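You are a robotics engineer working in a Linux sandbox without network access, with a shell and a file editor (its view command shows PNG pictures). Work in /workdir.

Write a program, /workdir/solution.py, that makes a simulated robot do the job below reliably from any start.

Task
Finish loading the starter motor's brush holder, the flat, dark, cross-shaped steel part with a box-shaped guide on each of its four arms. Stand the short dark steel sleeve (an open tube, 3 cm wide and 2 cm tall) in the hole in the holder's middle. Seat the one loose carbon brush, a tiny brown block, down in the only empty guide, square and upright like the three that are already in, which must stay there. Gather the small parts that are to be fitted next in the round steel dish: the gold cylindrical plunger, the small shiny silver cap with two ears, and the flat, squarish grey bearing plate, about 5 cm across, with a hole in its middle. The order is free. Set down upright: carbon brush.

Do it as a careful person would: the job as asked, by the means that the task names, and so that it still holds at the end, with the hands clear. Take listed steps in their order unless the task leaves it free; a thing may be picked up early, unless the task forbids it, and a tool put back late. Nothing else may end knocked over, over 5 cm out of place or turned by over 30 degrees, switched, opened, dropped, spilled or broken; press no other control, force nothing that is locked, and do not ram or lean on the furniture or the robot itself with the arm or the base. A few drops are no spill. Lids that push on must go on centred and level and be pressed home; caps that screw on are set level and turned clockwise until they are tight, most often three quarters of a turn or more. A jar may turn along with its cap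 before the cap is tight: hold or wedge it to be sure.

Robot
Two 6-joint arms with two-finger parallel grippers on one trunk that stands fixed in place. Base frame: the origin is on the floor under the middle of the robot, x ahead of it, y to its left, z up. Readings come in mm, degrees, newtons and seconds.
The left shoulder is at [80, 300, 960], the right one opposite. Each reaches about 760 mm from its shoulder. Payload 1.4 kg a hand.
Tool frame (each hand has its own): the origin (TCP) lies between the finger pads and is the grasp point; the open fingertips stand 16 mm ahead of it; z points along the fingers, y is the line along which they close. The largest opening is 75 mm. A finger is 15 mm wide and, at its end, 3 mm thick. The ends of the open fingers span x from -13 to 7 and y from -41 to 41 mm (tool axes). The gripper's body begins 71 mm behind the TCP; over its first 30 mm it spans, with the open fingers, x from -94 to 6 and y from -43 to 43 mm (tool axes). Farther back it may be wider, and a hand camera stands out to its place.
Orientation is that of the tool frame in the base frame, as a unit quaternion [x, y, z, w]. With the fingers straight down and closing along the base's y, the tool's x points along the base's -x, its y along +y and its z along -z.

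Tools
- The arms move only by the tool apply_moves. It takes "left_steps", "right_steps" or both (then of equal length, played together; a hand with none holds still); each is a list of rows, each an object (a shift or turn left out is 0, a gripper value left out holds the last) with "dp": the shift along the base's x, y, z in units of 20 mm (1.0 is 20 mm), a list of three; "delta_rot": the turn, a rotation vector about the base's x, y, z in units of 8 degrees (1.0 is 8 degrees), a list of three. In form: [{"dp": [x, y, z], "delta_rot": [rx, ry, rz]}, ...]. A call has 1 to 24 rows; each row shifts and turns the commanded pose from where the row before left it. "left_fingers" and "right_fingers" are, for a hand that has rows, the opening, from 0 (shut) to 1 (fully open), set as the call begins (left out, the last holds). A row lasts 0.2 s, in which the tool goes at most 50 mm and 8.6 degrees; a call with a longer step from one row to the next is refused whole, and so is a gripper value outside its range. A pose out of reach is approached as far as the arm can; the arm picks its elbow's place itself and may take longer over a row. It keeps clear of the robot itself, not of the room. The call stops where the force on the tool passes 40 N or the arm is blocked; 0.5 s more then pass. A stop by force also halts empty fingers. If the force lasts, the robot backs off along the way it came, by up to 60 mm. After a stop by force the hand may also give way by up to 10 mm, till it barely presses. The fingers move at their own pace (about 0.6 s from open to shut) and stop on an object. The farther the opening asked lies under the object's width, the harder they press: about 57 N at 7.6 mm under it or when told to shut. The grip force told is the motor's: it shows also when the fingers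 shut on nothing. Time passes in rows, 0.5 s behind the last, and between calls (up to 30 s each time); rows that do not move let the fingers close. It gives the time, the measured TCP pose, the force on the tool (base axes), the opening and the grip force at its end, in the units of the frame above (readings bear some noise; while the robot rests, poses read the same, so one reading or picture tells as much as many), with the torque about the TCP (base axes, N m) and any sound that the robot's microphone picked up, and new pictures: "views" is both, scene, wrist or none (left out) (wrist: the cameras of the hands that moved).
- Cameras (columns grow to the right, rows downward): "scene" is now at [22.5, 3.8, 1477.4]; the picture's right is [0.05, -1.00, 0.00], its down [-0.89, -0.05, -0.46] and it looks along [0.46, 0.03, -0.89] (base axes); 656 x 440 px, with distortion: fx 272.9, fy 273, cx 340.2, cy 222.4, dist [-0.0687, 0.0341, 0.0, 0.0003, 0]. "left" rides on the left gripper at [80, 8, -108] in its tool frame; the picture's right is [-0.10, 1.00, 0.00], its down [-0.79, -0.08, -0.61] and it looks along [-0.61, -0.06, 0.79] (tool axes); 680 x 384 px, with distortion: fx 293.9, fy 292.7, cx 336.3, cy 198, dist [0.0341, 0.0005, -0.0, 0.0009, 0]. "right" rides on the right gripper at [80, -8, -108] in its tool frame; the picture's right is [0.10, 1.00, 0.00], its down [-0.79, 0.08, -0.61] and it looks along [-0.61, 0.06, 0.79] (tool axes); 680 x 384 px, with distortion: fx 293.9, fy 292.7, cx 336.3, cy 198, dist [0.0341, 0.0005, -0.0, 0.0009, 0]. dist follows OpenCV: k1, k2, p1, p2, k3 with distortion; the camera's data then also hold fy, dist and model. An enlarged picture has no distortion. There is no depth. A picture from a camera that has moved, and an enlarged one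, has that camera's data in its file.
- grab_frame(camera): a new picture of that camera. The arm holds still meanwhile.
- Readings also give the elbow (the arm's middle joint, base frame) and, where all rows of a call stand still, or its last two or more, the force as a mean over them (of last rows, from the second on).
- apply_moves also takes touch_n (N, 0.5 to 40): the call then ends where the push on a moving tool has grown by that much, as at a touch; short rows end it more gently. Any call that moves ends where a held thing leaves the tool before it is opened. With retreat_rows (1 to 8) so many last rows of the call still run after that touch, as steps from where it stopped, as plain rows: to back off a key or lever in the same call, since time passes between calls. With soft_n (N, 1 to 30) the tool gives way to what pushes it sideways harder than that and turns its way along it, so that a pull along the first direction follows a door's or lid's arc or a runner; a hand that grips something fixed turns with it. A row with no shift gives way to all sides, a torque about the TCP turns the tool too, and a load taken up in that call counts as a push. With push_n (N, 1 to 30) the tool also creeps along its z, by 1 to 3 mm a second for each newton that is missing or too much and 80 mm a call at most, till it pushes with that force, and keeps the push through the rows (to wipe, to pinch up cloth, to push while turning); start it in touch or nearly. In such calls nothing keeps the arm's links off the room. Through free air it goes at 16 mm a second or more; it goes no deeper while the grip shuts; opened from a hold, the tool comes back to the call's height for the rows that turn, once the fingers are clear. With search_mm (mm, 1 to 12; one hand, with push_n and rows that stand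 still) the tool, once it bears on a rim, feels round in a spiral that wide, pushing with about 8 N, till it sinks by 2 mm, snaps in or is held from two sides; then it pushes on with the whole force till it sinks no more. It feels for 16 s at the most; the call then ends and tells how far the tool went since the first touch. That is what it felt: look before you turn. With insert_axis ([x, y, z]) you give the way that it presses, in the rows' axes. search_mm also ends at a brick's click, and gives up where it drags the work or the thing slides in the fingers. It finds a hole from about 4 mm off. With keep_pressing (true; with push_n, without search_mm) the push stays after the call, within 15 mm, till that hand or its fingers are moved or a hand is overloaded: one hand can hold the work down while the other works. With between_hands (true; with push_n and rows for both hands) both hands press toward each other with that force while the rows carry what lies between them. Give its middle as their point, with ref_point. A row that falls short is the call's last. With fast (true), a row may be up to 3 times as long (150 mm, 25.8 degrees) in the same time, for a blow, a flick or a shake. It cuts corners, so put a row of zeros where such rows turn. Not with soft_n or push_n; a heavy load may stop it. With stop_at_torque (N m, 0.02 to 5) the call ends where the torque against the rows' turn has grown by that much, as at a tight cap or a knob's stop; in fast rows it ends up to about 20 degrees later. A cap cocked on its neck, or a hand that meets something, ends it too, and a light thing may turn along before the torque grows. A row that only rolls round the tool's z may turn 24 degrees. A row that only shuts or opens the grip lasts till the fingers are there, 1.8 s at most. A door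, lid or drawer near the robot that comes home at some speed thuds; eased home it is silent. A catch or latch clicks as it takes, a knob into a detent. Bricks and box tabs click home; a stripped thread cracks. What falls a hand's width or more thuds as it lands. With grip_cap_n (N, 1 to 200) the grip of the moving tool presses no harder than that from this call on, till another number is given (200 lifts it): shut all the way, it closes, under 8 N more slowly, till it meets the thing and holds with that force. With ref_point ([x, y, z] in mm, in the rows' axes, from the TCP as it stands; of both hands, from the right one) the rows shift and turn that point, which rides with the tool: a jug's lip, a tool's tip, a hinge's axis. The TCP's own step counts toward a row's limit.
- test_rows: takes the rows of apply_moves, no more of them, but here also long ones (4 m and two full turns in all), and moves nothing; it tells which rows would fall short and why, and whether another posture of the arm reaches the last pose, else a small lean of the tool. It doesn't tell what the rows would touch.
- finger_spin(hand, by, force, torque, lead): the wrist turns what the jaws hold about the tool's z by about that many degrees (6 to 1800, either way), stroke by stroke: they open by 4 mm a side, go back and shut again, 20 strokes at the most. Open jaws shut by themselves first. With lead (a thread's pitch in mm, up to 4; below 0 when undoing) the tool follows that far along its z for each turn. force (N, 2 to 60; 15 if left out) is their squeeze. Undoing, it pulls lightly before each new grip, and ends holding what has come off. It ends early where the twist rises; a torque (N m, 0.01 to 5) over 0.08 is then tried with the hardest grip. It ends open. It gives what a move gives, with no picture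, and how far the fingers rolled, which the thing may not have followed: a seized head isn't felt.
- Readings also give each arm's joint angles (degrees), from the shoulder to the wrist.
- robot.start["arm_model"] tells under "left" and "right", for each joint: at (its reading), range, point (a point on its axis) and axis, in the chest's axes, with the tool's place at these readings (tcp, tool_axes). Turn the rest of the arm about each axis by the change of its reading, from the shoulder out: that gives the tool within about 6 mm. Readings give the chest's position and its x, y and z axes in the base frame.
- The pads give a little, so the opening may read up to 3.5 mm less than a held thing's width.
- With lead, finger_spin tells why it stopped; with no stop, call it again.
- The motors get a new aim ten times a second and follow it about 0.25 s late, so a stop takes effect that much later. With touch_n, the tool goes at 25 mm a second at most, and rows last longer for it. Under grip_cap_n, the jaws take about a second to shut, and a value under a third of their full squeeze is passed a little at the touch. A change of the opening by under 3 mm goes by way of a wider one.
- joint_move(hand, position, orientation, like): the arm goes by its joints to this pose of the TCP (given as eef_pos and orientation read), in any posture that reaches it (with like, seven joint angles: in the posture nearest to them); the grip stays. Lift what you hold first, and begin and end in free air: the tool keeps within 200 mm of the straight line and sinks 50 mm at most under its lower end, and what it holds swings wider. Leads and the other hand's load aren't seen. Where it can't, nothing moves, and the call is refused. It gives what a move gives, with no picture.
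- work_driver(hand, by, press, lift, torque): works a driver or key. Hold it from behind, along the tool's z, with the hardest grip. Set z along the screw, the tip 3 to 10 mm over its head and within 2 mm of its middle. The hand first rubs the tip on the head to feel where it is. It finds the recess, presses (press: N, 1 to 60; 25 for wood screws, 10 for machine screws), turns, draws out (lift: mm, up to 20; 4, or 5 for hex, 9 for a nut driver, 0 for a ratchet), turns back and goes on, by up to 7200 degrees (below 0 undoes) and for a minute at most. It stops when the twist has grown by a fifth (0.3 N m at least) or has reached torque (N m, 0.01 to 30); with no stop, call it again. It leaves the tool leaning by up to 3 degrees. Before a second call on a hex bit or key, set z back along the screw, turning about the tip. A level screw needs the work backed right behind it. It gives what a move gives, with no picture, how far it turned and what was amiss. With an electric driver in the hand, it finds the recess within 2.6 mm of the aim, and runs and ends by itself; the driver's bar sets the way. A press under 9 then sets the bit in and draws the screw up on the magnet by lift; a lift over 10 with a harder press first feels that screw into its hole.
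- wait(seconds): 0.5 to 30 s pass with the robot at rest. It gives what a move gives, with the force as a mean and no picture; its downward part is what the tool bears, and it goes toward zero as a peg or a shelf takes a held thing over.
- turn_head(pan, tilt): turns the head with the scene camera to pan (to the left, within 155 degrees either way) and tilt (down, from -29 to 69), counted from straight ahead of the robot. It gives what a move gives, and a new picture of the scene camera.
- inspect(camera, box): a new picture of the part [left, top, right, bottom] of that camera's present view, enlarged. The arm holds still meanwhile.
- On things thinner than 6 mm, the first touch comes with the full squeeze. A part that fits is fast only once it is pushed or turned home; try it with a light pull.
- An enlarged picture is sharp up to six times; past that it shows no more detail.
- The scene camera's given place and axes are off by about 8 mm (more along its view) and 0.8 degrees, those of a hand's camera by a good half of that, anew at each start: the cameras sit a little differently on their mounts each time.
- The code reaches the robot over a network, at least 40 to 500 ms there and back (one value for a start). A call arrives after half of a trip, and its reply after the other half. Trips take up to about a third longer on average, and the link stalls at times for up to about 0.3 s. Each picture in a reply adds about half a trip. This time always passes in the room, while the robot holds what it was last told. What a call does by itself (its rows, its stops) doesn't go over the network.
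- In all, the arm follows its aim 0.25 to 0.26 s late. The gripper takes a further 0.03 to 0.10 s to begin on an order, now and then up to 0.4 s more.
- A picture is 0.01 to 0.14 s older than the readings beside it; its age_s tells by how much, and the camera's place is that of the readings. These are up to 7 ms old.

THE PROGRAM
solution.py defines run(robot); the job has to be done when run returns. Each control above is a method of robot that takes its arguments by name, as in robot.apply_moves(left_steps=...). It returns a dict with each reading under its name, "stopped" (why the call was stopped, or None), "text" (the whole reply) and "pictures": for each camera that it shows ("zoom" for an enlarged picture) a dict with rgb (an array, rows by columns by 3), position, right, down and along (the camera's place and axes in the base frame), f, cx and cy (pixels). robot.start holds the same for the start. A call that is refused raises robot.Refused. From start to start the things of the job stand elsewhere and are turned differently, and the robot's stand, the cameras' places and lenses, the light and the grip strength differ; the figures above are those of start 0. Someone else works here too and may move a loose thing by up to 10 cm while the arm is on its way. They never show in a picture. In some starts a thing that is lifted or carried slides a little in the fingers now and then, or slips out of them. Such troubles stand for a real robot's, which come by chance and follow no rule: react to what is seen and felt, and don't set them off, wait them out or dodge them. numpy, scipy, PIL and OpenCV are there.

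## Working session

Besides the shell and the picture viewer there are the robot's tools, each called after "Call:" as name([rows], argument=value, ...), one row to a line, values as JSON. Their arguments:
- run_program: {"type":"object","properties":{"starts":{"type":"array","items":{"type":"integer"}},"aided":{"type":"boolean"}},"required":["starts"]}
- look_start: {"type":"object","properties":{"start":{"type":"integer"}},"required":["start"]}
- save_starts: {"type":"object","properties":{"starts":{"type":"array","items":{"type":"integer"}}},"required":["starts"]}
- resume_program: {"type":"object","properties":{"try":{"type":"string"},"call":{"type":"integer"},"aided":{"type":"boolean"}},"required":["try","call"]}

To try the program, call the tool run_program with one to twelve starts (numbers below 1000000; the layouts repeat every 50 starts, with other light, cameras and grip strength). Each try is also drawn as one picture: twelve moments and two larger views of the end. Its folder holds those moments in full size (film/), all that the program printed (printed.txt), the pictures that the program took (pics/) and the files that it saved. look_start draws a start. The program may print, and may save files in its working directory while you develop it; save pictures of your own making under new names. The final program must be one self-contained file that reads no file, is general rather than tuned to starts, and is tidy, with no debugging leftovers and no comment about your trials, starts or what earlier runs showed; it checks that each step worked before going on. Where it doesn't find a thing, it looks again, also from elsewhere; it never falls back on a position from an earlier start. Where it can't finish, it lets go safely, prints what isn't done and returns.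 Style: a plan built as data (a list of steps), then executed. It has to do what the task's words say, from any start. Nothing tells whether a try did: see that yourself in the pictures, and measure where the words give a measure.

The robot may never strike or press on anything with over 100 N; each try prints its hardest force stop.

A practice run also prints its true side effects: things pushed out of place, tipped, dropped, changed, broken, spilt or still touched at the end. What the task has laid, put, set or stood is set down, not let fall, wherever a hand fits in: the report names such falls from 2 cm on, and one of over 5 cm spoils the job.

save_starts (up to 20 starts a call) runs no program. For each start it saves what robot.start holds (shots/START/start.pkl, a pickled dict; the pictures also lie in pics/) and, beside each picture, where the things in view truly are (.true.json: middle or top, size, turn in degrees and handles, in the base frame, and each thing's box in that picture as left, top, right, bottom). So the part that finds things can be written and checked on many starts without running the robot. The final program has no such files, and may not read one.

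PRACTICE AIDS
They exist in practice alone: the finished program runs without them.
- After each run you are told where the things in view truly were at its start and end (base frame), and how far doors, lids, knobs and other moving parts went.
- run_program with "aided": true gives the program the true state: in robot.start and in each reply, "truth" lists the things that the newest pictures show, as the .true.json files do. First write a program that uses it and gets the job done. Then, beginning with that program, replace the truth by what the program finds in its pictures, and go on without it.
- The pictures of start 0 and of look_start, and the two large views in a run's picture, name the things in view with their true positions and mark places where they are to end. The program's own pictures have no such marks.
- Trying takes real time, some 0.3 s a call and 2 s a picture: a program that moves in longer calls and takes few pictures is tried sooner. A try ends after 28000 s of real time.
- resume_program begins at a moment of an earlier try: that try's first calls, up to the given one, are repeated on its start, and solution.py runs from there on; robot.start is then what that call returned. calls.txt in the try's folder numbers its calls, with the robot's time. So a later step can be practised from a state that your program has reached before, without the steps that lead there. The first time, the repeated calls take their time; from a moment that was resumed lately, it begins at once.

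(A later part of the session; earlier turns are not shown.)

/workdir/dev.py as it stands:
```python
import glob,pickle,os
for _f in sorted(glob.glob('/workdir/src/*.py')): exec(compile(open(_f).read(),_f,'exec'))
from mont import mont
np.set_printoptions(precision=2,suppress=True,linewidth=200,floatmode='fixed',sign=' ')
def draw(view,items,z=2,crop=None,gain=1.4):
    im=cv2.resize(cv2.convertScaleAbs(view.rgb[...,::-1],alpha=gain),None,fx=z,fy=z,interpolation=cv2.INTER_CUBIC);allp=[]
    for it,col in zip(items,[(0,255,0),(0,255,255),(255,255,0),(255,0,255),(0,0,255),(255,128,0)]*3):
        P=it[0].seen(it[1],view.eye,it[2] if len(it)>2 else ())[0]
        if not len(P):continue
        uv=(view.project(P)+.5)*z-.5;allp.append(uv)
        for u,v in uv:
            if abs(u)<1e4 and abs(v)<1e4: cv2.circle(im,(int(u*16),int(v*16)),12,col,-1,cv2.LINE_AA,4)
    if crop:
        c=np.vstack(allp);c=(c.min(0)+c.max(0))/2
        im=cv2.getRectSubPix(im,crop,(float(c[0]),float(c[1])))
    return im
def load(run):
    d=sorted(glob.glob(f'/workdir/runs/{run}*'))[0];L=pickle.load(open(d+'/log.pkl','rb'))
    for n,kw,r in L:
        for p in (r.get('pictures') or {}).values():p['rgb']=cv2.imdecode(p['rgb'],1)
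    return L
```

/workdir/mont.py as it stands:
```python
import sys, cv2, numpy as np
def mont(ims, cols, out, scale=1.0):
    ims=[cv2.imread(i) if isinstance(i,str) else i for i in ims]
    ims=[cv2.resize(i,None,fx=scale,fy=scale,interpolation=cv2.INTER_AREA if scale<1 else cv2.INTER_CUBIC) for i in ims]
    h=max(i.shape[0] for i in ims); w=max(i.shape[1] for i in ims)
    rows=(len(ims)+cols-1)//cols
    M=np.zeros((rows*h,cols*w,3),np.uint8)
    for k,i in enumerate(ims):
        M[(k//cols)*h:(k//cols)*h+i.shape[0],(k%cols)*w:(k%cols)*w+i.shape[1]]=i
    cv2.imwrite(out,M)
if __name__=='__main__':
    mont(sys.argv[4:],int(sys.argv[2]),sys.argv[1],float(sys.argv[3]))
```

```bash
cd /workdir && for s in 1 3; do echo == $s; grep -v "follow\|spot\|bearings" runs/013_start$s/notes.txt | awk '/route sleeve/{f=1} f' | cut -c1-170; done; for s in 1 2 3 5; do echo == $s; grep "FAILED\|fingertips\|STOP\|insert miss\|seen miss\|width\|route" runs/013_start$s/notes.txt | sed 's/route.*left\|route.*right/R/' | cut -c1-60 | awk '{$1="";printf "%s;",$0}' | sed 's/  */ /g'; echo; done; cd runs; python ../mont.py ../v/a.png 3 0.5 $(ls 013_start1/o*sleeve.jpg | tail -2) $(ls 013_start1/o*holder.jpg | tail -1) $(ls 013_start3/o*sleeve.jpg | tail -2) $(ls 013_start3/o*holder.jpg | tail -1)
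```

```text
== 1
163 route sleeve 1.8 right lean -35 closing 15 brush holder [ 0.00  0.00  0.00]
168   sight sleeve 0.6 174 [ 0.70 -0.19 -0.48 -0.00 -0.02 -0.00] | true-est [-13.29  -9.36   0.48  -4.00]
168 route sleeve 1.78 right lean -35 closing 15 brush holder [ 0.00  0.00  0.00]
170   take miss [-0.28 -0.02  0.46  0.18  0.20 -0.11]
172   width 29.8 30.6
174   load sleeve 0.53 154 [ 0.68  0.24  0.45  0.01 -0.08  0.01] 29.8 | true-est [-13.59  -9.39  -1.07  -3.83]
179   sight brush holder 0.68 437 [-0.68 -0.10  0.44  0.02 -0.04 -0.43] | true-est [-11.52  -8.99   0.32   0.61]
180   load sleeve 0.59 154 [ 0.00  0.01 -0.03 -0.00 -0.01 -0.00] 29.8 | true-est [-11.90  -8.68   1.18  -3.74]
183   sight brush holder 0.73 432 [-0.10  0.04  0.13  0.05  0.03  0.01] | true-est [-11.43  -9.03   0.19   0.61]
184   load sleeve 0.62 154 [ 0.02  0.01 -0.05 -0.00 -0.04 -0.00] 29.8 | true-est [-12.02  -8.54   1.09  -4.08]
185   hover miss [-0.05  0.58 -0.30  0.19  0.11  0.01]
186   insert miss [ 0.06  0.60 -0.29  0.19 -0.01 -0.08]
188   sight brush holder 0.71 457 [-0.05 -0.01 -0.05  0.01 -0.00 -0.01] | true-est [-11.38  -9.02   0.24   0.62]
189   load sleeve 0.72 154 [-0.02  0.11 -0.05  0.01 -0.03  0.00] 29.8 | true-est [-11.44  -9.29   0.96  -3.29]
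189   seen miss [ 0.06  1.26 -0.19  0.02 -0.03 -0.09]
192   sight sleeve 0.74 174 [-0.02 -0.51  0.44 -0.00  0.00  0.00] | true-est [-12.64  -8.14  -1.19  -4.20]
192 DONE stand the sleeve in the holder's middle True
194 calls 194 pics 78 wall 607 cpu 63
== 3
156 route sleeve 0.22 right lean -30 closing 15 brush holder [ 0.00  0.00  0.00]
161   sight sleeve 0.64 198 [ 0.37 -0.74 -0.88 -0.02 -0.02 -0.00] | true-est [-7.97  1.66  0.88 46.00]
161 route sleeve 0.12 right lean -30 closing 15 brush holder [ 0.00  0.00  0.00]
163   take miss [-0.60  0.86  0.02  0.10  0.01  0.20]
165   width 30.3 30.6
167   load sleeve 0.57 182 [-0.21  0.05  0.00 -0.01 -0.11 -0.01] 30.3 | true-est [-7.71  1.40 -0.03 45.17]
171   sight brush holder 0.7 530 [-0.24 -0.78  0.46 -0.03 -0.14 -0.35] | true-est [-7.41  1.55  0.47  0.46]
172   load sleeve 0.49 182 [ 0.57  0.01  0.21 -0.01 -0.02 -0.00] 30.3 | true-est [-8.06  1.24  1.55 46.04]
175   sight brush holder 0.69 446 [-0.05 -0.49 -0.54 -0.14 -0.04 -0.17] | true-est [-7.36  2.04  1.02  0.63]
176   load sleeve 0.56 182 [-0.49  0.00 -0.21 -0.00  0.15 -0.00] 30.3 | true-est [-7.39  2.25  1.59 45.39]
177   hover miss [ 0.35 -1.05  0.90  0.26 -0.09 -0.04]
178   hover miss [ 0.67  0.36  1.36 -0.07 -0.13  0.20]
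179   hover miss [-0.06 -0.52  0.38  0.09 -0.06 -0.11]
180   insert miss [-1.66 -0.58 -0.61  0.01 -0.18  0.03]
182   sight brush holder 0.69 486 [-0.08  0.19  0.02  0.01  0.00  0.03] | true-est [-7.28  1.85  1.00  0.60]
183   load sleeve 0.66 181 [ 0.51 -0.08  0.10 -0.03 -0.41 -0.02] 30.3 | true-est [-7.17  1.10  1.22 45.52]
183   seen miss [-1.18 -0.11 -0.48 -0.33 -0.17  0.08]
186   sight sleeve 0.7 200 [ 2.64  0.29  1.05 -0.00 -0.00 -0.00] | true-est [-8.31  2.38 -1.05 48.57]
186 DONE stand the sleeve in the holder's middle True
188 calls 188 pics 75 wall 566 cpu 62
== 1
 R lean 30 closing 169 dish [-24.00 -16.00 13.00]; fingertips left [-0.83 1.85 -0.91] [ 0.65 0.53]; R lean 30 closing 169 dish [-24.00 -16.00 13.00]; width 42.3 43; R lean 49 closing 106 [ 532.97 22.88 800.00]; fingertips right [-1.57 -0.14 -1.49] [ 0.67 0.70]; R lean 49 closing 99 [ 532.97 22.88 800.00]; width 20.8 21.8; R lean 37 closing 74 dish [ 28.00 -16.00 13.00]; R lean 37 closing 73 dish [ 28.00 -16.00 13.00]; width 20.7 21.8; bearings l FAILED; R lean 37 closing 131 dish [ 0.00 32.00 13.00]; R lean 37 closing 132 dish [ 0.00 32.00 13.00]; width 18.3 18.8; R lean 49 closing 122 [ 566.59 -117.12 800.00]; R lean 49 closing 123 [ 566.59 -117.05 800.00]; width 10.5 11.5; R lean -35 closing 1 brush holder [ 26.00 0.00 3.00]; R lean -35 closing 0 brush holder [ 26.00 0.00 3.00]; width 10.8 11.5; insert miss [ 0.19 0.25 0.30 -0.07 0.13 -0.02]; seen miss [-0.26 0.49 0.16 -0.08 0.10 -0.12]; R lean -35 closing 15 brush holder [ 0.00 0.00 0.00]; R lean -35 closing 15 brush holder [ 0.00 0.00 0.00]; width 29.8 30.6; insert miss [ 0.06 0.60 -0.29 0.19 -0.01 -0.08]; seen miss [ 0.06 1.26 -0.19 0.02 -0.03 -0.09];
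== 2
 R lean 20 closing 133 dish [-24.00 -16.00 13.00]; fingertips left [-5.83 0.23 4.29] [ 0.47 0.47]; R lean 20 closing 134 dish [-24.00 -16.00 13.00]; width 42.5 43; R lean 30 closing 72 dish [ 28.00 -16.00 13.00]; bearings l FAILED; R lean 30 closing 72 dish [ 28.00 -16.00 13.00]; width 21.0 21.8; R lean 10 closing 121 [ 394.05 249.45 800.00]; R lean 10 closing 121 [ 394.05 249.45 800.00]; width 18.4 18.8; R lean 20 closing 0 dish [ 0.00 32.00 13.00]; bearings l FAILED; R lean 20 closing 0 dish [ 0.00 32.00 13.00]; width 18.4 18.8; R lean -35 closing -145 brush holder [ 26.00 0.00 3.; fingertips right [ 2.53 3.44 -7.42] [ 0.62 0.55]; R lean -35 closing -144 brush holder [ 26.00 0.00 3.; width 11.0 11.5; insert miss [ 0.43 -0.17 -0.33 -0.19 0.01 -0.14]; seen miss [-0.22 0.81 -0.21 0.12 -0.03 -0.02]; R lean -30 closing 30 brush holder [ 0.00 0.00 0.00]; R lean -30 closing 30 brush holder [ 0.00 0.00 0.00]; width 29.9 30.6; insert miss [ 2.67 0.57 6.48 0.29 -0.93 -0.00]; seen miss [ 3.84 1.95 6.52 0.65 -0.65 0.19]; insert miss [ 1.67 -0.59 5.86 0.07 -0.67 -0.34]; seen miss [ 2.92 0.61 6.09 0.36 -0.86 -0.12]; insert miss [ 1.74 -0.28 5.76 -0.25 -0.78 -0.16]; seen miss [ 2.96 0.61 5.69 -0.01 -0.77 0.15]; insert miss [-0.39 -0.40 -0.36 -0.07 0.07 -0.06]; seen miss [ 0.77 1.06 -0.61 0.21 0.23 0.09];
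== 3
 R lean 30 closing 139 dish [-24.00 -16.00 13.00]; fingertips left [-2.42 3.43 7.52] [ 0.52 0.54]; R lean 30 closing 139 dish [-24.00 -16.00 13.00]; width 42.2 43; R lean 46 closing 79 dish [ 28.00 -16.00 13.00]; fingertips right [ 0.52 0.62 -9.07] [ 0.60 0.68]; R lean 46 closing 136 dish [ 28.00 -16.00 13.00]; R lean 46 closing 142 dish [ 28.00 -16.00 13.00]; width 20.9 21.8; R lean 49 closing -165 [ 382.94 104.82 800.00]; R lean 49 closing -165 [ 382.92 104.82 800.00]; width 18.4 18.8; R lean 37 closing 120 dish [ 0.00 32.00 13.00]; R lean 37 closing 120 dish [ 0.00 32.00 13.00]; width 18.0 18.8; R lean 0 closing 120 brush holder [ 26.00 0.00 3.00]; R lean 0 closing 122 brush holder [ 26.00 0.00 3.00]; width 10.5 11.5; insert miss [-1.29 0.18 0.29 -0.02 -0.06 0.09]; seen miss [-1.22 -0.03 0.19 0.17 0.00 0.20]; R lean -30 closing 15 brush holder [ 0.00 0.00 0.00]; R lean -30 closing 15 brush holder [ 0.00 0.00 0.00]; width 30.3 30.6; insert miss [-1.66 -0.58 -0.61 0.01 -0.18 0.03]; seen miss [-1.18 -0.11 -0.48 -0.33 -0.17 0.08];
== 5
 R lean 37 closing 84 dish [-24.00 -16.00 13.00]; fingertips left [ 3.93 -0.70 -8.34] [ 0.42 0.50]; R lean 30 closing 84 dish [-24.00 -16.00 13.00]; width 42.0 43; bearings l FAILED; R lean 37 closing 88 dish [ 28.00 -16.00 13.00]; fingertips right [-2.49 0.43 3.66] [ 0.54 0.63]; R lean 37 closing 88 dish [ 28.00 -16.00 13.00]; width 21.0 21.8; bearings r FAILED; R lean 20 closing -8 dish [ 0.00 32.00 13.00]; bearings l FAILED; R lean 20 closing -8 dish [ 0.00 32.00 13.00]; width 18.2 18.8; R lean -10 closing 87 brush holder [ 26.00 0.00 3.00; R lean -10 closing 86 brush holder [ 26.00 0.00 3.00; width 10.5 11.5; insert miss [-1.24 -0.51 -1.08 -0.31 0.10 0.09]; seen miss [-1.27 -1.11 -1.08 -0.18 0.15 0.10]; insert miss [-0.87 -0.07 -0.53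 0.29 0.10 0.16]; seen miss [-0.80 -0.49 -0.22 0.37 0.19 0.21]; R lean -20 closing 30 brush holder [ 0.00 0.00 0.00]; R lean -20 closing 30 brush holder [ 0.00 0.00 0.00]; width 29.6 30.6; insert miss [-0.41 -0.35 -0.66 -0.14 -0.02 -0.11]; seen miss [-0.18 -0.49 -0.42 -0.33 -0.01 -0.07];
```

View /workdir/v/a.png

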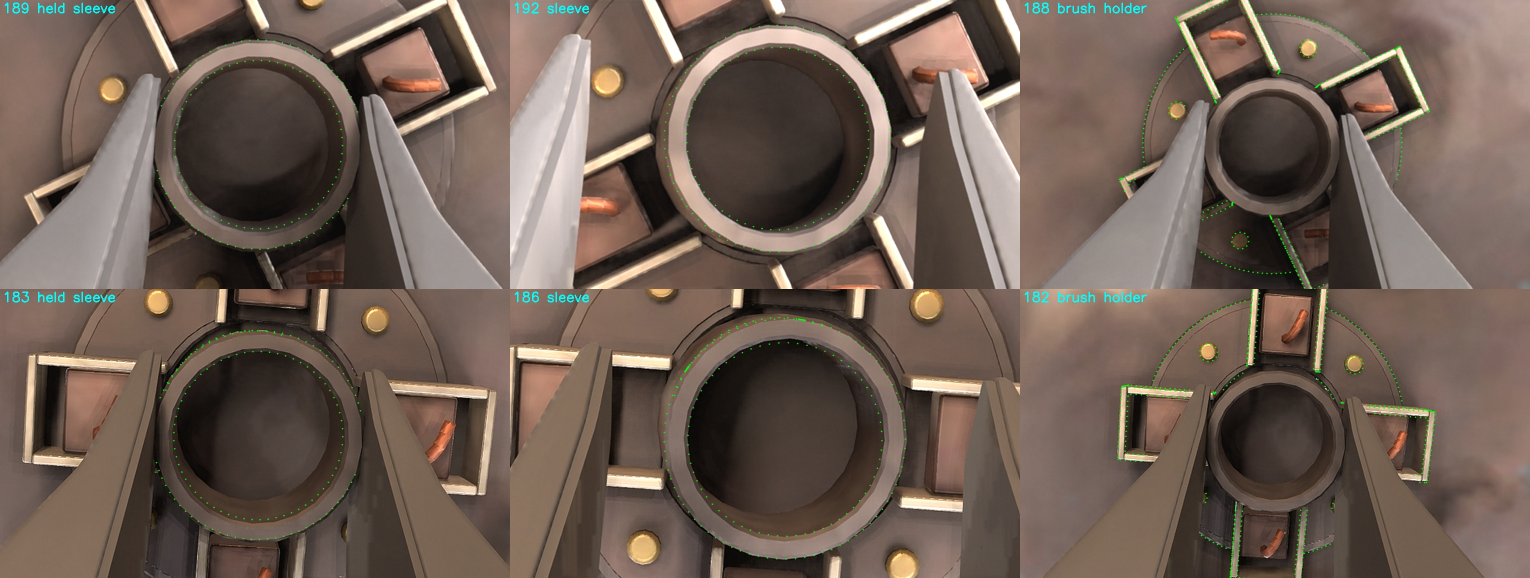

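```bash
cd /workdir && for s in 2; do echo == $s; grep -v "spot" runs/013_start$s/notes.txt | awk '/route sleeve/{f=1} f' | sed -n '12,42p' | cut -c1-150; done; python - <<'E'
from dev import *
for run in ('013_start5','013_start2'):
    L=load(run);last=None
    for i,(n,kw,r) in enumerate(L):
        b=sorted(tuple(t['centre']) for t in r.get('truth') or [] if t['name']=='carbon brush')
        if len(b)==3 and b!=last:print(run,i,b);last=b
print([ (i,L[i][2]['right_contact_force']) for i in range(158,175) if 'right_contact_force' in L[i][2]])
E
cd runs; python ../mont.py ../v/a.png 3 0.5 $(ls 013_start2/o*holder.jpg | tail -8 | head -3) $(ls 013_start5/o*holder.jpg | tail -2) $(ls 013_start5/o*sleeve.jpg | tail -1)
```

```text
== 2
153   load sleeve 0.53 179 [-0.65  0.15 -0.33  0.00  0.48 -0.00] 29.9 | true-est [-5.66  9.24  0.02 72.76]
155   follow r 40 miss [ 0.03  0.03 -0.01  0.78 -0.34 -0.47] [ 1 -1  1 -1  1 -1] [-2.29 -0.67 -1.58]
156   follow r 18 miss [ 0.06  0.10 -0.33  0.49  0.10  0.43] [ 1  1  1 -1  1  1] [-0.50 -0.17  0.62]
157   bearings r [-3.32  2.32 -0.50 -0.30 -0.43  0.18] [ 117.00  209.00   11.00]
158   sight brush holder 0.66 515 [-0.43 -0.09  0.71  0.10  0.04  0.08] | true-est [-5.38  8.77  0.39  0.00]
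159   load sleeve 0.55 181 [-0.27  0.55 -0.09  0.01 -0.53  0.01] 29.9 | true-est [-4.69  9.37  1.19 72.11]
160   follow r 20 miss [ 0.03 -0.05  0.37 -0.36  0.03 -0.07] [ 1  1  1 -1  1  1] [-0.42 -0.04 -1.02]
161   bearings r [-0.09  0.13  0.06 -0.07 -0.14  0.03] [ 103.00  178.00    1.00]
162   sight brush holder 0.68 427 [-0.18 -0.15 -0.48 -0.09 -0.00  0.10] | true-est [-5.20  8.93  0.87 -0.10]
163   load sleeve 0.55 181 [-0.03  0.04 -0.01 -0.01 -0.57 -0.00] 29.9 | true-est [-4.60  9.17  1.70 72.86]
164   follow r 18 miss [ 0.04  0.33 -0.75  0.60  0.20  0.25] [ 1  1  1 -1  1  1] [ 0.67  0.44  0.84]
164   hover miss [ 0.66  0.40  0.80 -0.16 -0.07 -0.21]
165   follow r 18 miss [-0.02 -0.11  0.18 -0.36  0.06 -0.07] [ 1  1  1 -1  1  1] [ 0.57  0.14  0.44]
165   hover miss [ 0.58  0.14  0.45  0.11 -0.23  0.03]
166   follow r 16 miss [-0.06 -0.62 -0.01 -0.33  0.38 -0.15] [ 1  1  1 -1  1  1] [ 2.58  0.56  6.45]
166   insert miss [ 2.67  0.57  6.48  0.29 -0.93 -0.00]
167   bearings r [ 0.25 -0.48  0.13 -0.05 -0.05  0.02] [  94.00  160.00    2.00]
168   sight brush holder 0.68 410 [-0.04  0.06  0.12  0.01 -0.02 -0.07] | true-est [-5.16  8.86  0.75 -0.03]
169   load sleeve 0.6 174 [-0.10 -0.01 -0.06 -0.01 -0.53  0.00] 29.9 | true-est [-5.30  8.60  1.27 72.78]
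169   seen miss [ 3.84  1.95  6.52  0.65 -0.65  0.19]
170   follow r 20 miss [ 0.02  0.25 -0.36  0.07  0.09  0.12] [ 1  1  1 -1  1  1] [ 0.68  0.64 -0.24]
171   bearings r [-0.42  0.26 -0.07 -0.01 -0.02  0.01] [ 110.00  184.00    1.00]
172   sight brush holder 0.69 456 [ 0.11  0.07  0.35  0.07  0.01 -0.05] | true-est [-5.27  8.79  0.40  0.02]
173   load sleeve 0.56 175 [-0.04  0.01 -0.05  0.00 -0.26  0.00] 29.9 | true-est [-5.29  9.38  1.59 72.94]
174   follow r 20 miss [-0.09 -0.11  0.39 -0.34 -0.24 -0.42] [ 1  1  1 -1  1  1] [-0.10 -0.40 -1.24]
174   hover miss [-0.11 -0.40 -1.21  0.03  0.23  0.31]
175   follow r 16 miss [-0.06 -0.47 -0.23  0.26  0.44  0.23] [ 1  1  1 -1  1  1] [ 1.61 -0.58  5.86]
175   insert miss [ 1.67 -0.59  5.86  0.07 -0.67 -0.34]
176   bearings r [ 0.28 -0.27  0.24 -0.02 -0.08 -0.02] [  96.00  166.00    1.00]
177   sight brush holder 0.69 409 [ 0.17  0.17 -0.37 -0.08  0.02 -0.13] | true-est [-5.44  8.62  0.77  0.15]
178   load sleeve 0.56 173 [-0.01 -0.03 -0.03  0.00 -0.26  0.00] 29.9 | true-est [-4.75  8.85  0.66 72.27]
013_start5 0 [(445.0, -150.0, 810.0), (470.0, -124.0, 810.0), (496.0, -150.0, 810.0)]
013_start5 116 [(444.0, -150.0, 810.0), (470.0, -124.0, 810.0), (496.0, -150.0, 810.0)]
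013_start5 120 [(444.0, -150.0, 810.0), (470.0, -125.0, 810.0), (495.0, -150.0, 810.0)]
013_start5 158 [(440.0, -150.0, 810.0), (470.0, -125.0, 810.0), (495.0, -150.0, 810.0)]
013_start2 0 [(495.0, -50.0, 810.0), (520.0, -24.0, 810.0), (546.0, -50.0, 810.0)]
013_start2 175 [(495.0, -50.0, 810.0), (521.0, -24.0, 810.0), (546.0, -50.0, 810.0)]
013_start2 184 [(495.0, -49.0, 810.0), (521.0, -24.0, 810.0), (546.0, -50.0, 810.0)]
013_start2 188 [(495.0, -49.0, 810.0), (521.0, -24.0, 810.0), (546.0, -49.0, 810.0)]
013_start2 193 [(496.0, -49.0, 810.0), (521.0, -24.0, 810.0), (547.0, -49.0, 810.0)]
[(160, [-0.8, -1.2, 1.5]), (164, [-0.9, -0.5, 1.2]), (165, [0.3, 0.0, 0.8]), (166, [-0.4, -0.5, 2.8]), (170, [0.4, 0.1, 1.4]), (174, [0.7, 0.7, 2.0])]
```

View /workdir/v/a.png

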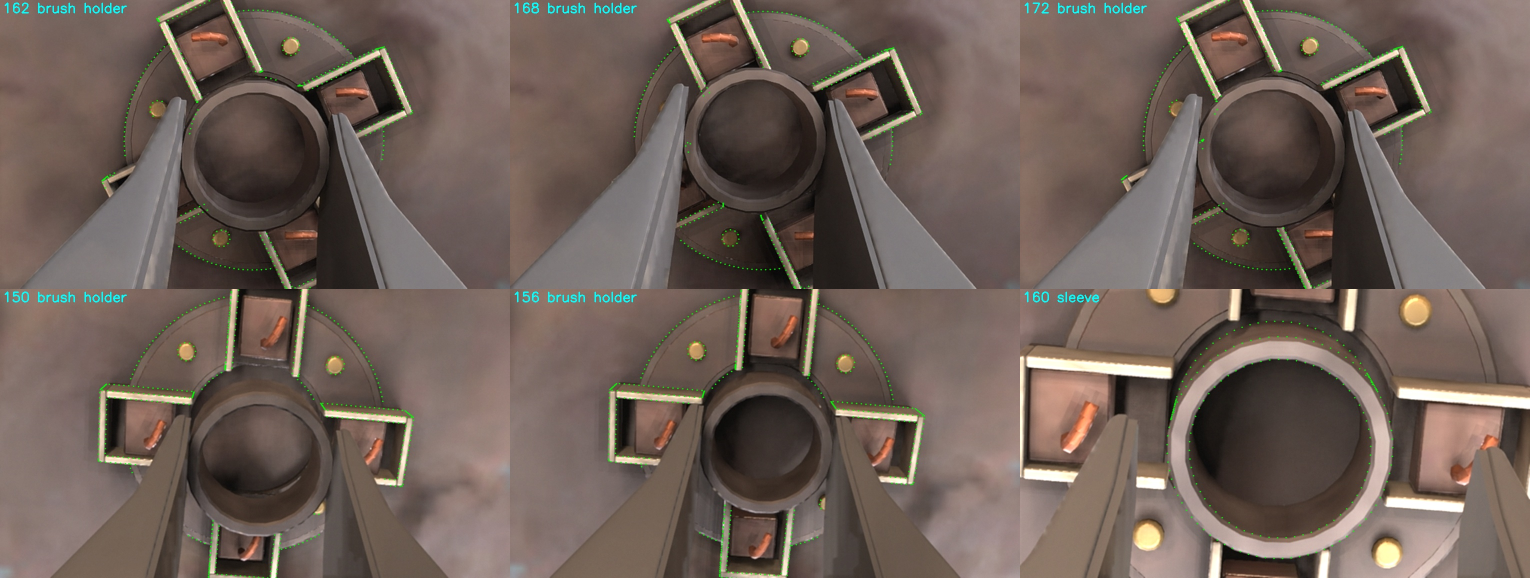

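```bash
cd /workdir && ls && wc -l src/* && cat build.py
```

```text
base.py
build.py
cal.py
calf.py
dev.py
ds.pkl
e1.py
e2.py
e3.py
e4.py
e5.py
e6.py
e7.py
e8.py
ed.py
fake.py
kin.py
mkds.py
mont.py
obs.pkl
pics
runs
shots
shp.py
solution.py
src
start0
t1.py
t10.py
t11.py
t12.py
t13.py
t14.py
t15.py
t16.py
t17.py
t2.py
t3.py
t4.py
t5.py
t6.py
t7.py
t8.py
t9.py
v
   75 src/10_geom.py
   86 src/20_view.py
   87 src/30_shape.py
   90 src/40_fit.py
   59 src/42_search.py
  168 src/44_parts.py
   88 src/45_map.py
   87 src/50_chain.py
   81 src/52_hand.py
  157 src/60_arm.py
  138 src/70_shop.py
  116 src/75_route.py
  140 src/80_skill.py
   68 src/85_plan.py
   57 src/90_dbg.py
 1497 total
import glob,sys
final='final' in sys.argv
out=''
for f in sorted(glob.glob('/workdir/src/*.py')):
    if final and 'dbg' in f: continue
    out+=''.join(l for l in open(f) if not (final and '#dbg' in l)).rstrip('\n')+'\n\n'
out=out.rstrip('\n')+'\n'
if final: out=out.replace('import time\n','')
for a in sys.argv[1:]:
    if a.endswith('.py'): out+='\n'+open(a).read()
compile(out,'solution.py','exec');open('/workdir/solution.py','w').write(out);print(out.count('\n'),'lines')
```

```bash
cd /workdir && cat src/10_geom.py src/20_view.py src/30_shape.py
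```

```text
import time
from dataclasses import dataclass
from itertools import combinations, product

import cv2
import numpy as np
from scipy.spatial import ConvexHull
from scipy.spatial.transform import Rotation

BENCH_Z = 800.0
UP = np.array([0.0, 0.0, 1.0])


# ---------------------------------------------------------------- geometry

def unit(v):
    v = np.asarray(v, float)
    return v / (np.linalg.norm(v, axis=-1, keepdims=True) + 1e-12)


def rot(vec_deg):
    return cv2.Rodrigues(np.radians(np.asarray(vec_deg, float)))[0]


def rotvec(R):
    return Rotation.from_matrix(R).as_rotvec(degrees=True)


def pose(p=(0, 0, 0), R=np.eye(3)):
    T = np.eye(4)
    T[:3, :3], T[:3, 3] = R, p
    return T


def inv(T):
    return pose(-T[:3, :3].T @ T[:3, 3], T[:3, :3].T)


def apply(T, points):
    return np.asarray(points, float) @ T[:3, :3].T + T[:3, 3]


def shifted(T, by):
    return pose(T[:3, 3] + by, T[:3, :3])


def nudged(T, step):
    """T shifted by step[:3] and turned about its own origin by step[3:], both in outer axes."""
    return pose(T[:3, 3] + step[:3], rot(step[3:]) @ T[:3, :3])


def gap(A, B):
    """The step that nudges B onto A."""
    return np.r_[A[:3, 3] - B[:3, 3], rotvec(A[:3, :3] @ B[:3, :3].T)]


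def on_bench(x, y, yaw=0.0):
    return pose((x, y, BENCH_Z), rot((0, 0, yaw)))


def heading(v):
    return np.degrees(np.arctan2(v[1], v[0]))


def wrap(angle, period=360.0):
    return (angle + period / 2) % period - period / 2


def angle_between(a, b):
    return np.degrees(np.arccos(np.clip(unit(a) @ unit(b), -1, 1)))


def apart(a, b):
    return float(np.hypot(a[0] - b[0], a[1] - b[1]))


# ---------------------------------------------------------------- pictures

class View:
    """An undistorted picture with its camera's pose T."""

    def __init__(self, picture):
        self.K = np.array([[picture["f"], 0, picture["cx"]],
                           [0, picture.get("fy", picture["f"]), picture["cy"]], [0, 0, 1.0]])
        self.rgb = np.ascontiguousarray(picture["rgb"])
        if picture.get("dist") is not None:
            self.rgb = cv2.undistort(self.rgb, self.K, np.asarray(picture["dist"], float))
        axes = np.array([picture["right"], picture["down"], picture["along"]]).T
        self.told = pose(picture["position"], Rotation.from_matrix(axes).as_matrix())
        self.T = self.told
        self.size = self.rgb.shape[1::-1]
        self.log = np.log(self.rgb.astype(np.float32) + 15)
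        self.bench = np.median(self.log[::6, ::6], (0, 1))
        self._slopes = {}

    @property
    def eye(self):
        return self.T[:3, 3]

    def project(self, points):
        p = apply(inv(self.T), points) @ self.K.T
        return p[..., :2] / np.maximum(p[..., 2:], 1e-6)

    def inside(self, uv, margin=3):
        return np.all((uv > margin) & (uv < np.array(self.size) - 1 - margin), axis=-1)

    def scale(self, point):
        """Pixels per mm at that point."""
        return self.K[0, 0] / max(apply(inv(self.T), point)[2], 20.0)

    def on_plane(self, uv, z):
        uv = np.asarray(uv, float)
        ray = np.concatenate([uv, np.ones_like(uv[..., :1])], -1) @ np.linalg.inv(self.K).T @ self.T[:3, :3].T
        return self.eye + ray * ((z - self.eye[2]) / np.minimum(ray[..., 2:], -1e-6))

    def plane_map(self, corner, z, mm):
        """Homography from a top view (rows along x, columns along y, mm per pixel) to this picture."""
        grid = np.array([[0, mm, corner[0]], [mm, 0, corner[1]], [0, 0, z], [0, 0, 1.0]])
        return self.K @ (inv(self.T) @ grid)[:3]

    def top_view(self, image, corner, shape, z=BENCH_Z, mm=1.0):
        return cv2.warpPerspective(image, self.plane_map(corner, z, mm), tuple(shape[::-1]),
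                                   flags=cv2.INTER_LINEAR | cv2.WARP_INVERSE_MAP)

    def slopes(self, sigma):
        """Column and row derivatives of the log colours."""
        if sigma not in self._slopes:
            soft = cv2.GaussianBlur(self.log, (0, 0), sigma)
            self._slopes[sigma] = [cv2.Scharr(soft, cv2.CV_32F, *d) / 32 for d in ((1, 0), (0, 1))]
        return self._slopes[sigma]

    def colour(self, points):
        """Mean log colour at those of the points that the picture shows."""
        uv = self.project(np.atleast_2d(points))
        uv = uv[self.inside(uv, 0)]
        return sample(self.log, uv[None])[0].mean(0) if len(uv) else np.full(3, np.nan)


def sample(image, uv):
    uv = uv.astype(np.float32)
    return cv2.remap(image, uv[..., 0], uv[..., 1], cv2.INTER_LINEAR, borderMode=cv2.BORDER_REPLICATE)



class Camera:
    def __init__(self, robot, name):
        picture = robot.start["pictures"][name]
        self.robot, self.name, self.first = robot, name, View(picture)
        self.dist = np.asarray(picture["dist"], float)

    def frame(self):
        return View(self.robot.grab_frame(camera=self.name)["pictures"][self.name])

    def zoom(self, T, centre, span):
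        """An enlarged picture of span mm round the centre, with the camera at T."""
        K, size, local = self.first.K, np.array(self.first.size), apply(inv(T), centre)
        uv = cv2.projectPoints(local[None], np.zeros(3), np.zeros(3), K, self.dist)[0].ravel()
        half = size / 2 / np.clip(size[1] * local[2] / (K[0, 0] * span), 1.1, 6)
        uv = np.clip(uv, half, size - half)
        box = np.round(np.r_[uv - half, uv + half]).astype(int).tolist()
        return View(self.robot.inspect(camera=self.name, box=box)["pictures"]["zoom"])

# ---------------------------------------------------------------- wire models

class Shape:
    """The edges of a thing, and convex solids that hide the edges behind them."""

    def __init__(self, spacing):
        self.spacing = spacing
        self.points, self.tangents, self.bright = np.zeros((3, 0, 3))
        self.solids, self.limbs = [], []

    def _add(self, points, tangents, bright=(0, 0, 0)):
        self.points = np.vstack([self.points, points])
        self.tangents = np.vstack([self.tangents, unit(np.broadcast_to(tangents, points.shape))])
        self.bright = np.vstack([self.bright, np.broadcast_to(bright, points.shape)])

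    def _stations(self, length):
        n = max(1, round(length / self.spacing))
        return ((np.arange(n) + 0.5) / n)[:, None]

    def line(self, a, b, bright=(0, 0, 0)):
        """bright points to the edge's brighter side, where that is known."""
        a, b = np.asarray(a, float), np.asarray(b, float)
        self._add(a + self._stations(np.linalg.norm(b - a)) * (b - a), b - a, bright)

    def path(self, corners, closed=False):
        for a, b in zip(corners, list(corners[1:]) + list(corners[:1]) * closed):
            self.line(a, b)

    def ring(self, r, centre, bright=0, span=(0, 360), T=np.eye(4)):
        """A circle about the z of T; bright is 1 if it is brighter outside, -1 if inside."""
        a = np.radians(span[0] + (span[1] - span[0]) * self._stations(np.radians(span[1] - span[0]) * r))
        out = np.c_[np.cos(a), np.sin(a), 0 * a] @ T[:3, :3].T
        self._add(apply(T, centre) + r * out, np.cross(T[:3, 2], out), bright * out)

    def solid(self, corners):
        self.solids.append(np.unique(ConvexHull(corners).equations.round(5), axis=0))

    def block(self, lo, hi, T=np.eye(4)):
        self.solid(apply(T, list(product(*zip(lo, hi)))))

    def box(self, lo, hi, T=np.eye(4)):
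        self.block(lo, hi, T)
        for a, b in combinations(product(*zip(lo, hi)), 2):
            if np.count_nonzero(np.subtract(a, b)) == 1:
                self.line(apply(T, a), apply(T, b))

    def drum(self, r0, z0, r1, z1, T=np.eye(4)):
        """A solid of revolution about the z of T; its outline counts as an edge."""
        a = np.radians(np.arange(0, 360, 15))
        self.solid(apply(T, np.vstack([np.c_[r * np.cos(a), r * np.sin(a), z + 0 * a] for r, z in ((r0, z0), (r1, z1))])))
        self.limbs.append((r0, z0, r1, z1, T))

    def outline(self, eye):
        """The edges with the outlines of the drums, hidden or not, from an eye in the thing's frame."""
        parts = [(self.points, self.tangents, self.bright)]
        for r0, z0, r1, z1, T in self.limbs:
            e = apply(inv(T), eye)
            reach = (r0 + (r1 - r0) * (e[2] - z0) / (z1 - z0)) / max(np.hypot(*e[:2]), 1e-6)
            for side in (-1, 1) if abs(reach) < 0.9 else ():
                a = np.arctan2(e[1], e[0]) + side * np.arccos(reach)
                lo, hi = apply(T, [(r * np.cos(a), r * np.sin(a), z) for r, z in ((r0, z0), (r1, z1))])
                points = lo + self._stations(abs(z1 - z0)) * (hi - lo)
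                parts.append((points, np.broadcast_to(unit(hi - lo), points.shape), 0 * points))
        return [np.vstack(column) for column in zip(*parts)]

    def hides(self, points, eye, margin=-0.2):
        """Which points have a solid, grown by margin, between them and the eye."""
        hidden = np.zeros(len(points), bool)
        for planes in self.solids:
            start = points @ planes[:, :3].T + planes[:, 3] - margin
            rate = (eye - points) @ planes[:, :3].T
            t = -start / np.where(np.abs(rate) < 1e-9, 1e-9, rate)
            enter = np.where(rate <= -1e-9, t, 0).max(1)
            hidden |= np.maximum(enter, 0) < np.where(rate > -1e-9, t, 1).min(1)
        return hidden

    def seen(self, T, eye, others=()):
        """Places, directions and bright sides of the visible edges, with the thing at T."""
        local = apply(inv(T), eye)
        points, tangents, bright = self.outline(local)
        keep = ~self.hides(points, local)
        points = apply(T, points)
        for shape, at in others:
            keep &= ~shape.hides(apply(inv(at), points), apply(inv(at), eye), 0.4)
        return points[keep], tangents[keep] @ T[:3, :3].T, bright[keep] @ T[:3, :3].T
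```

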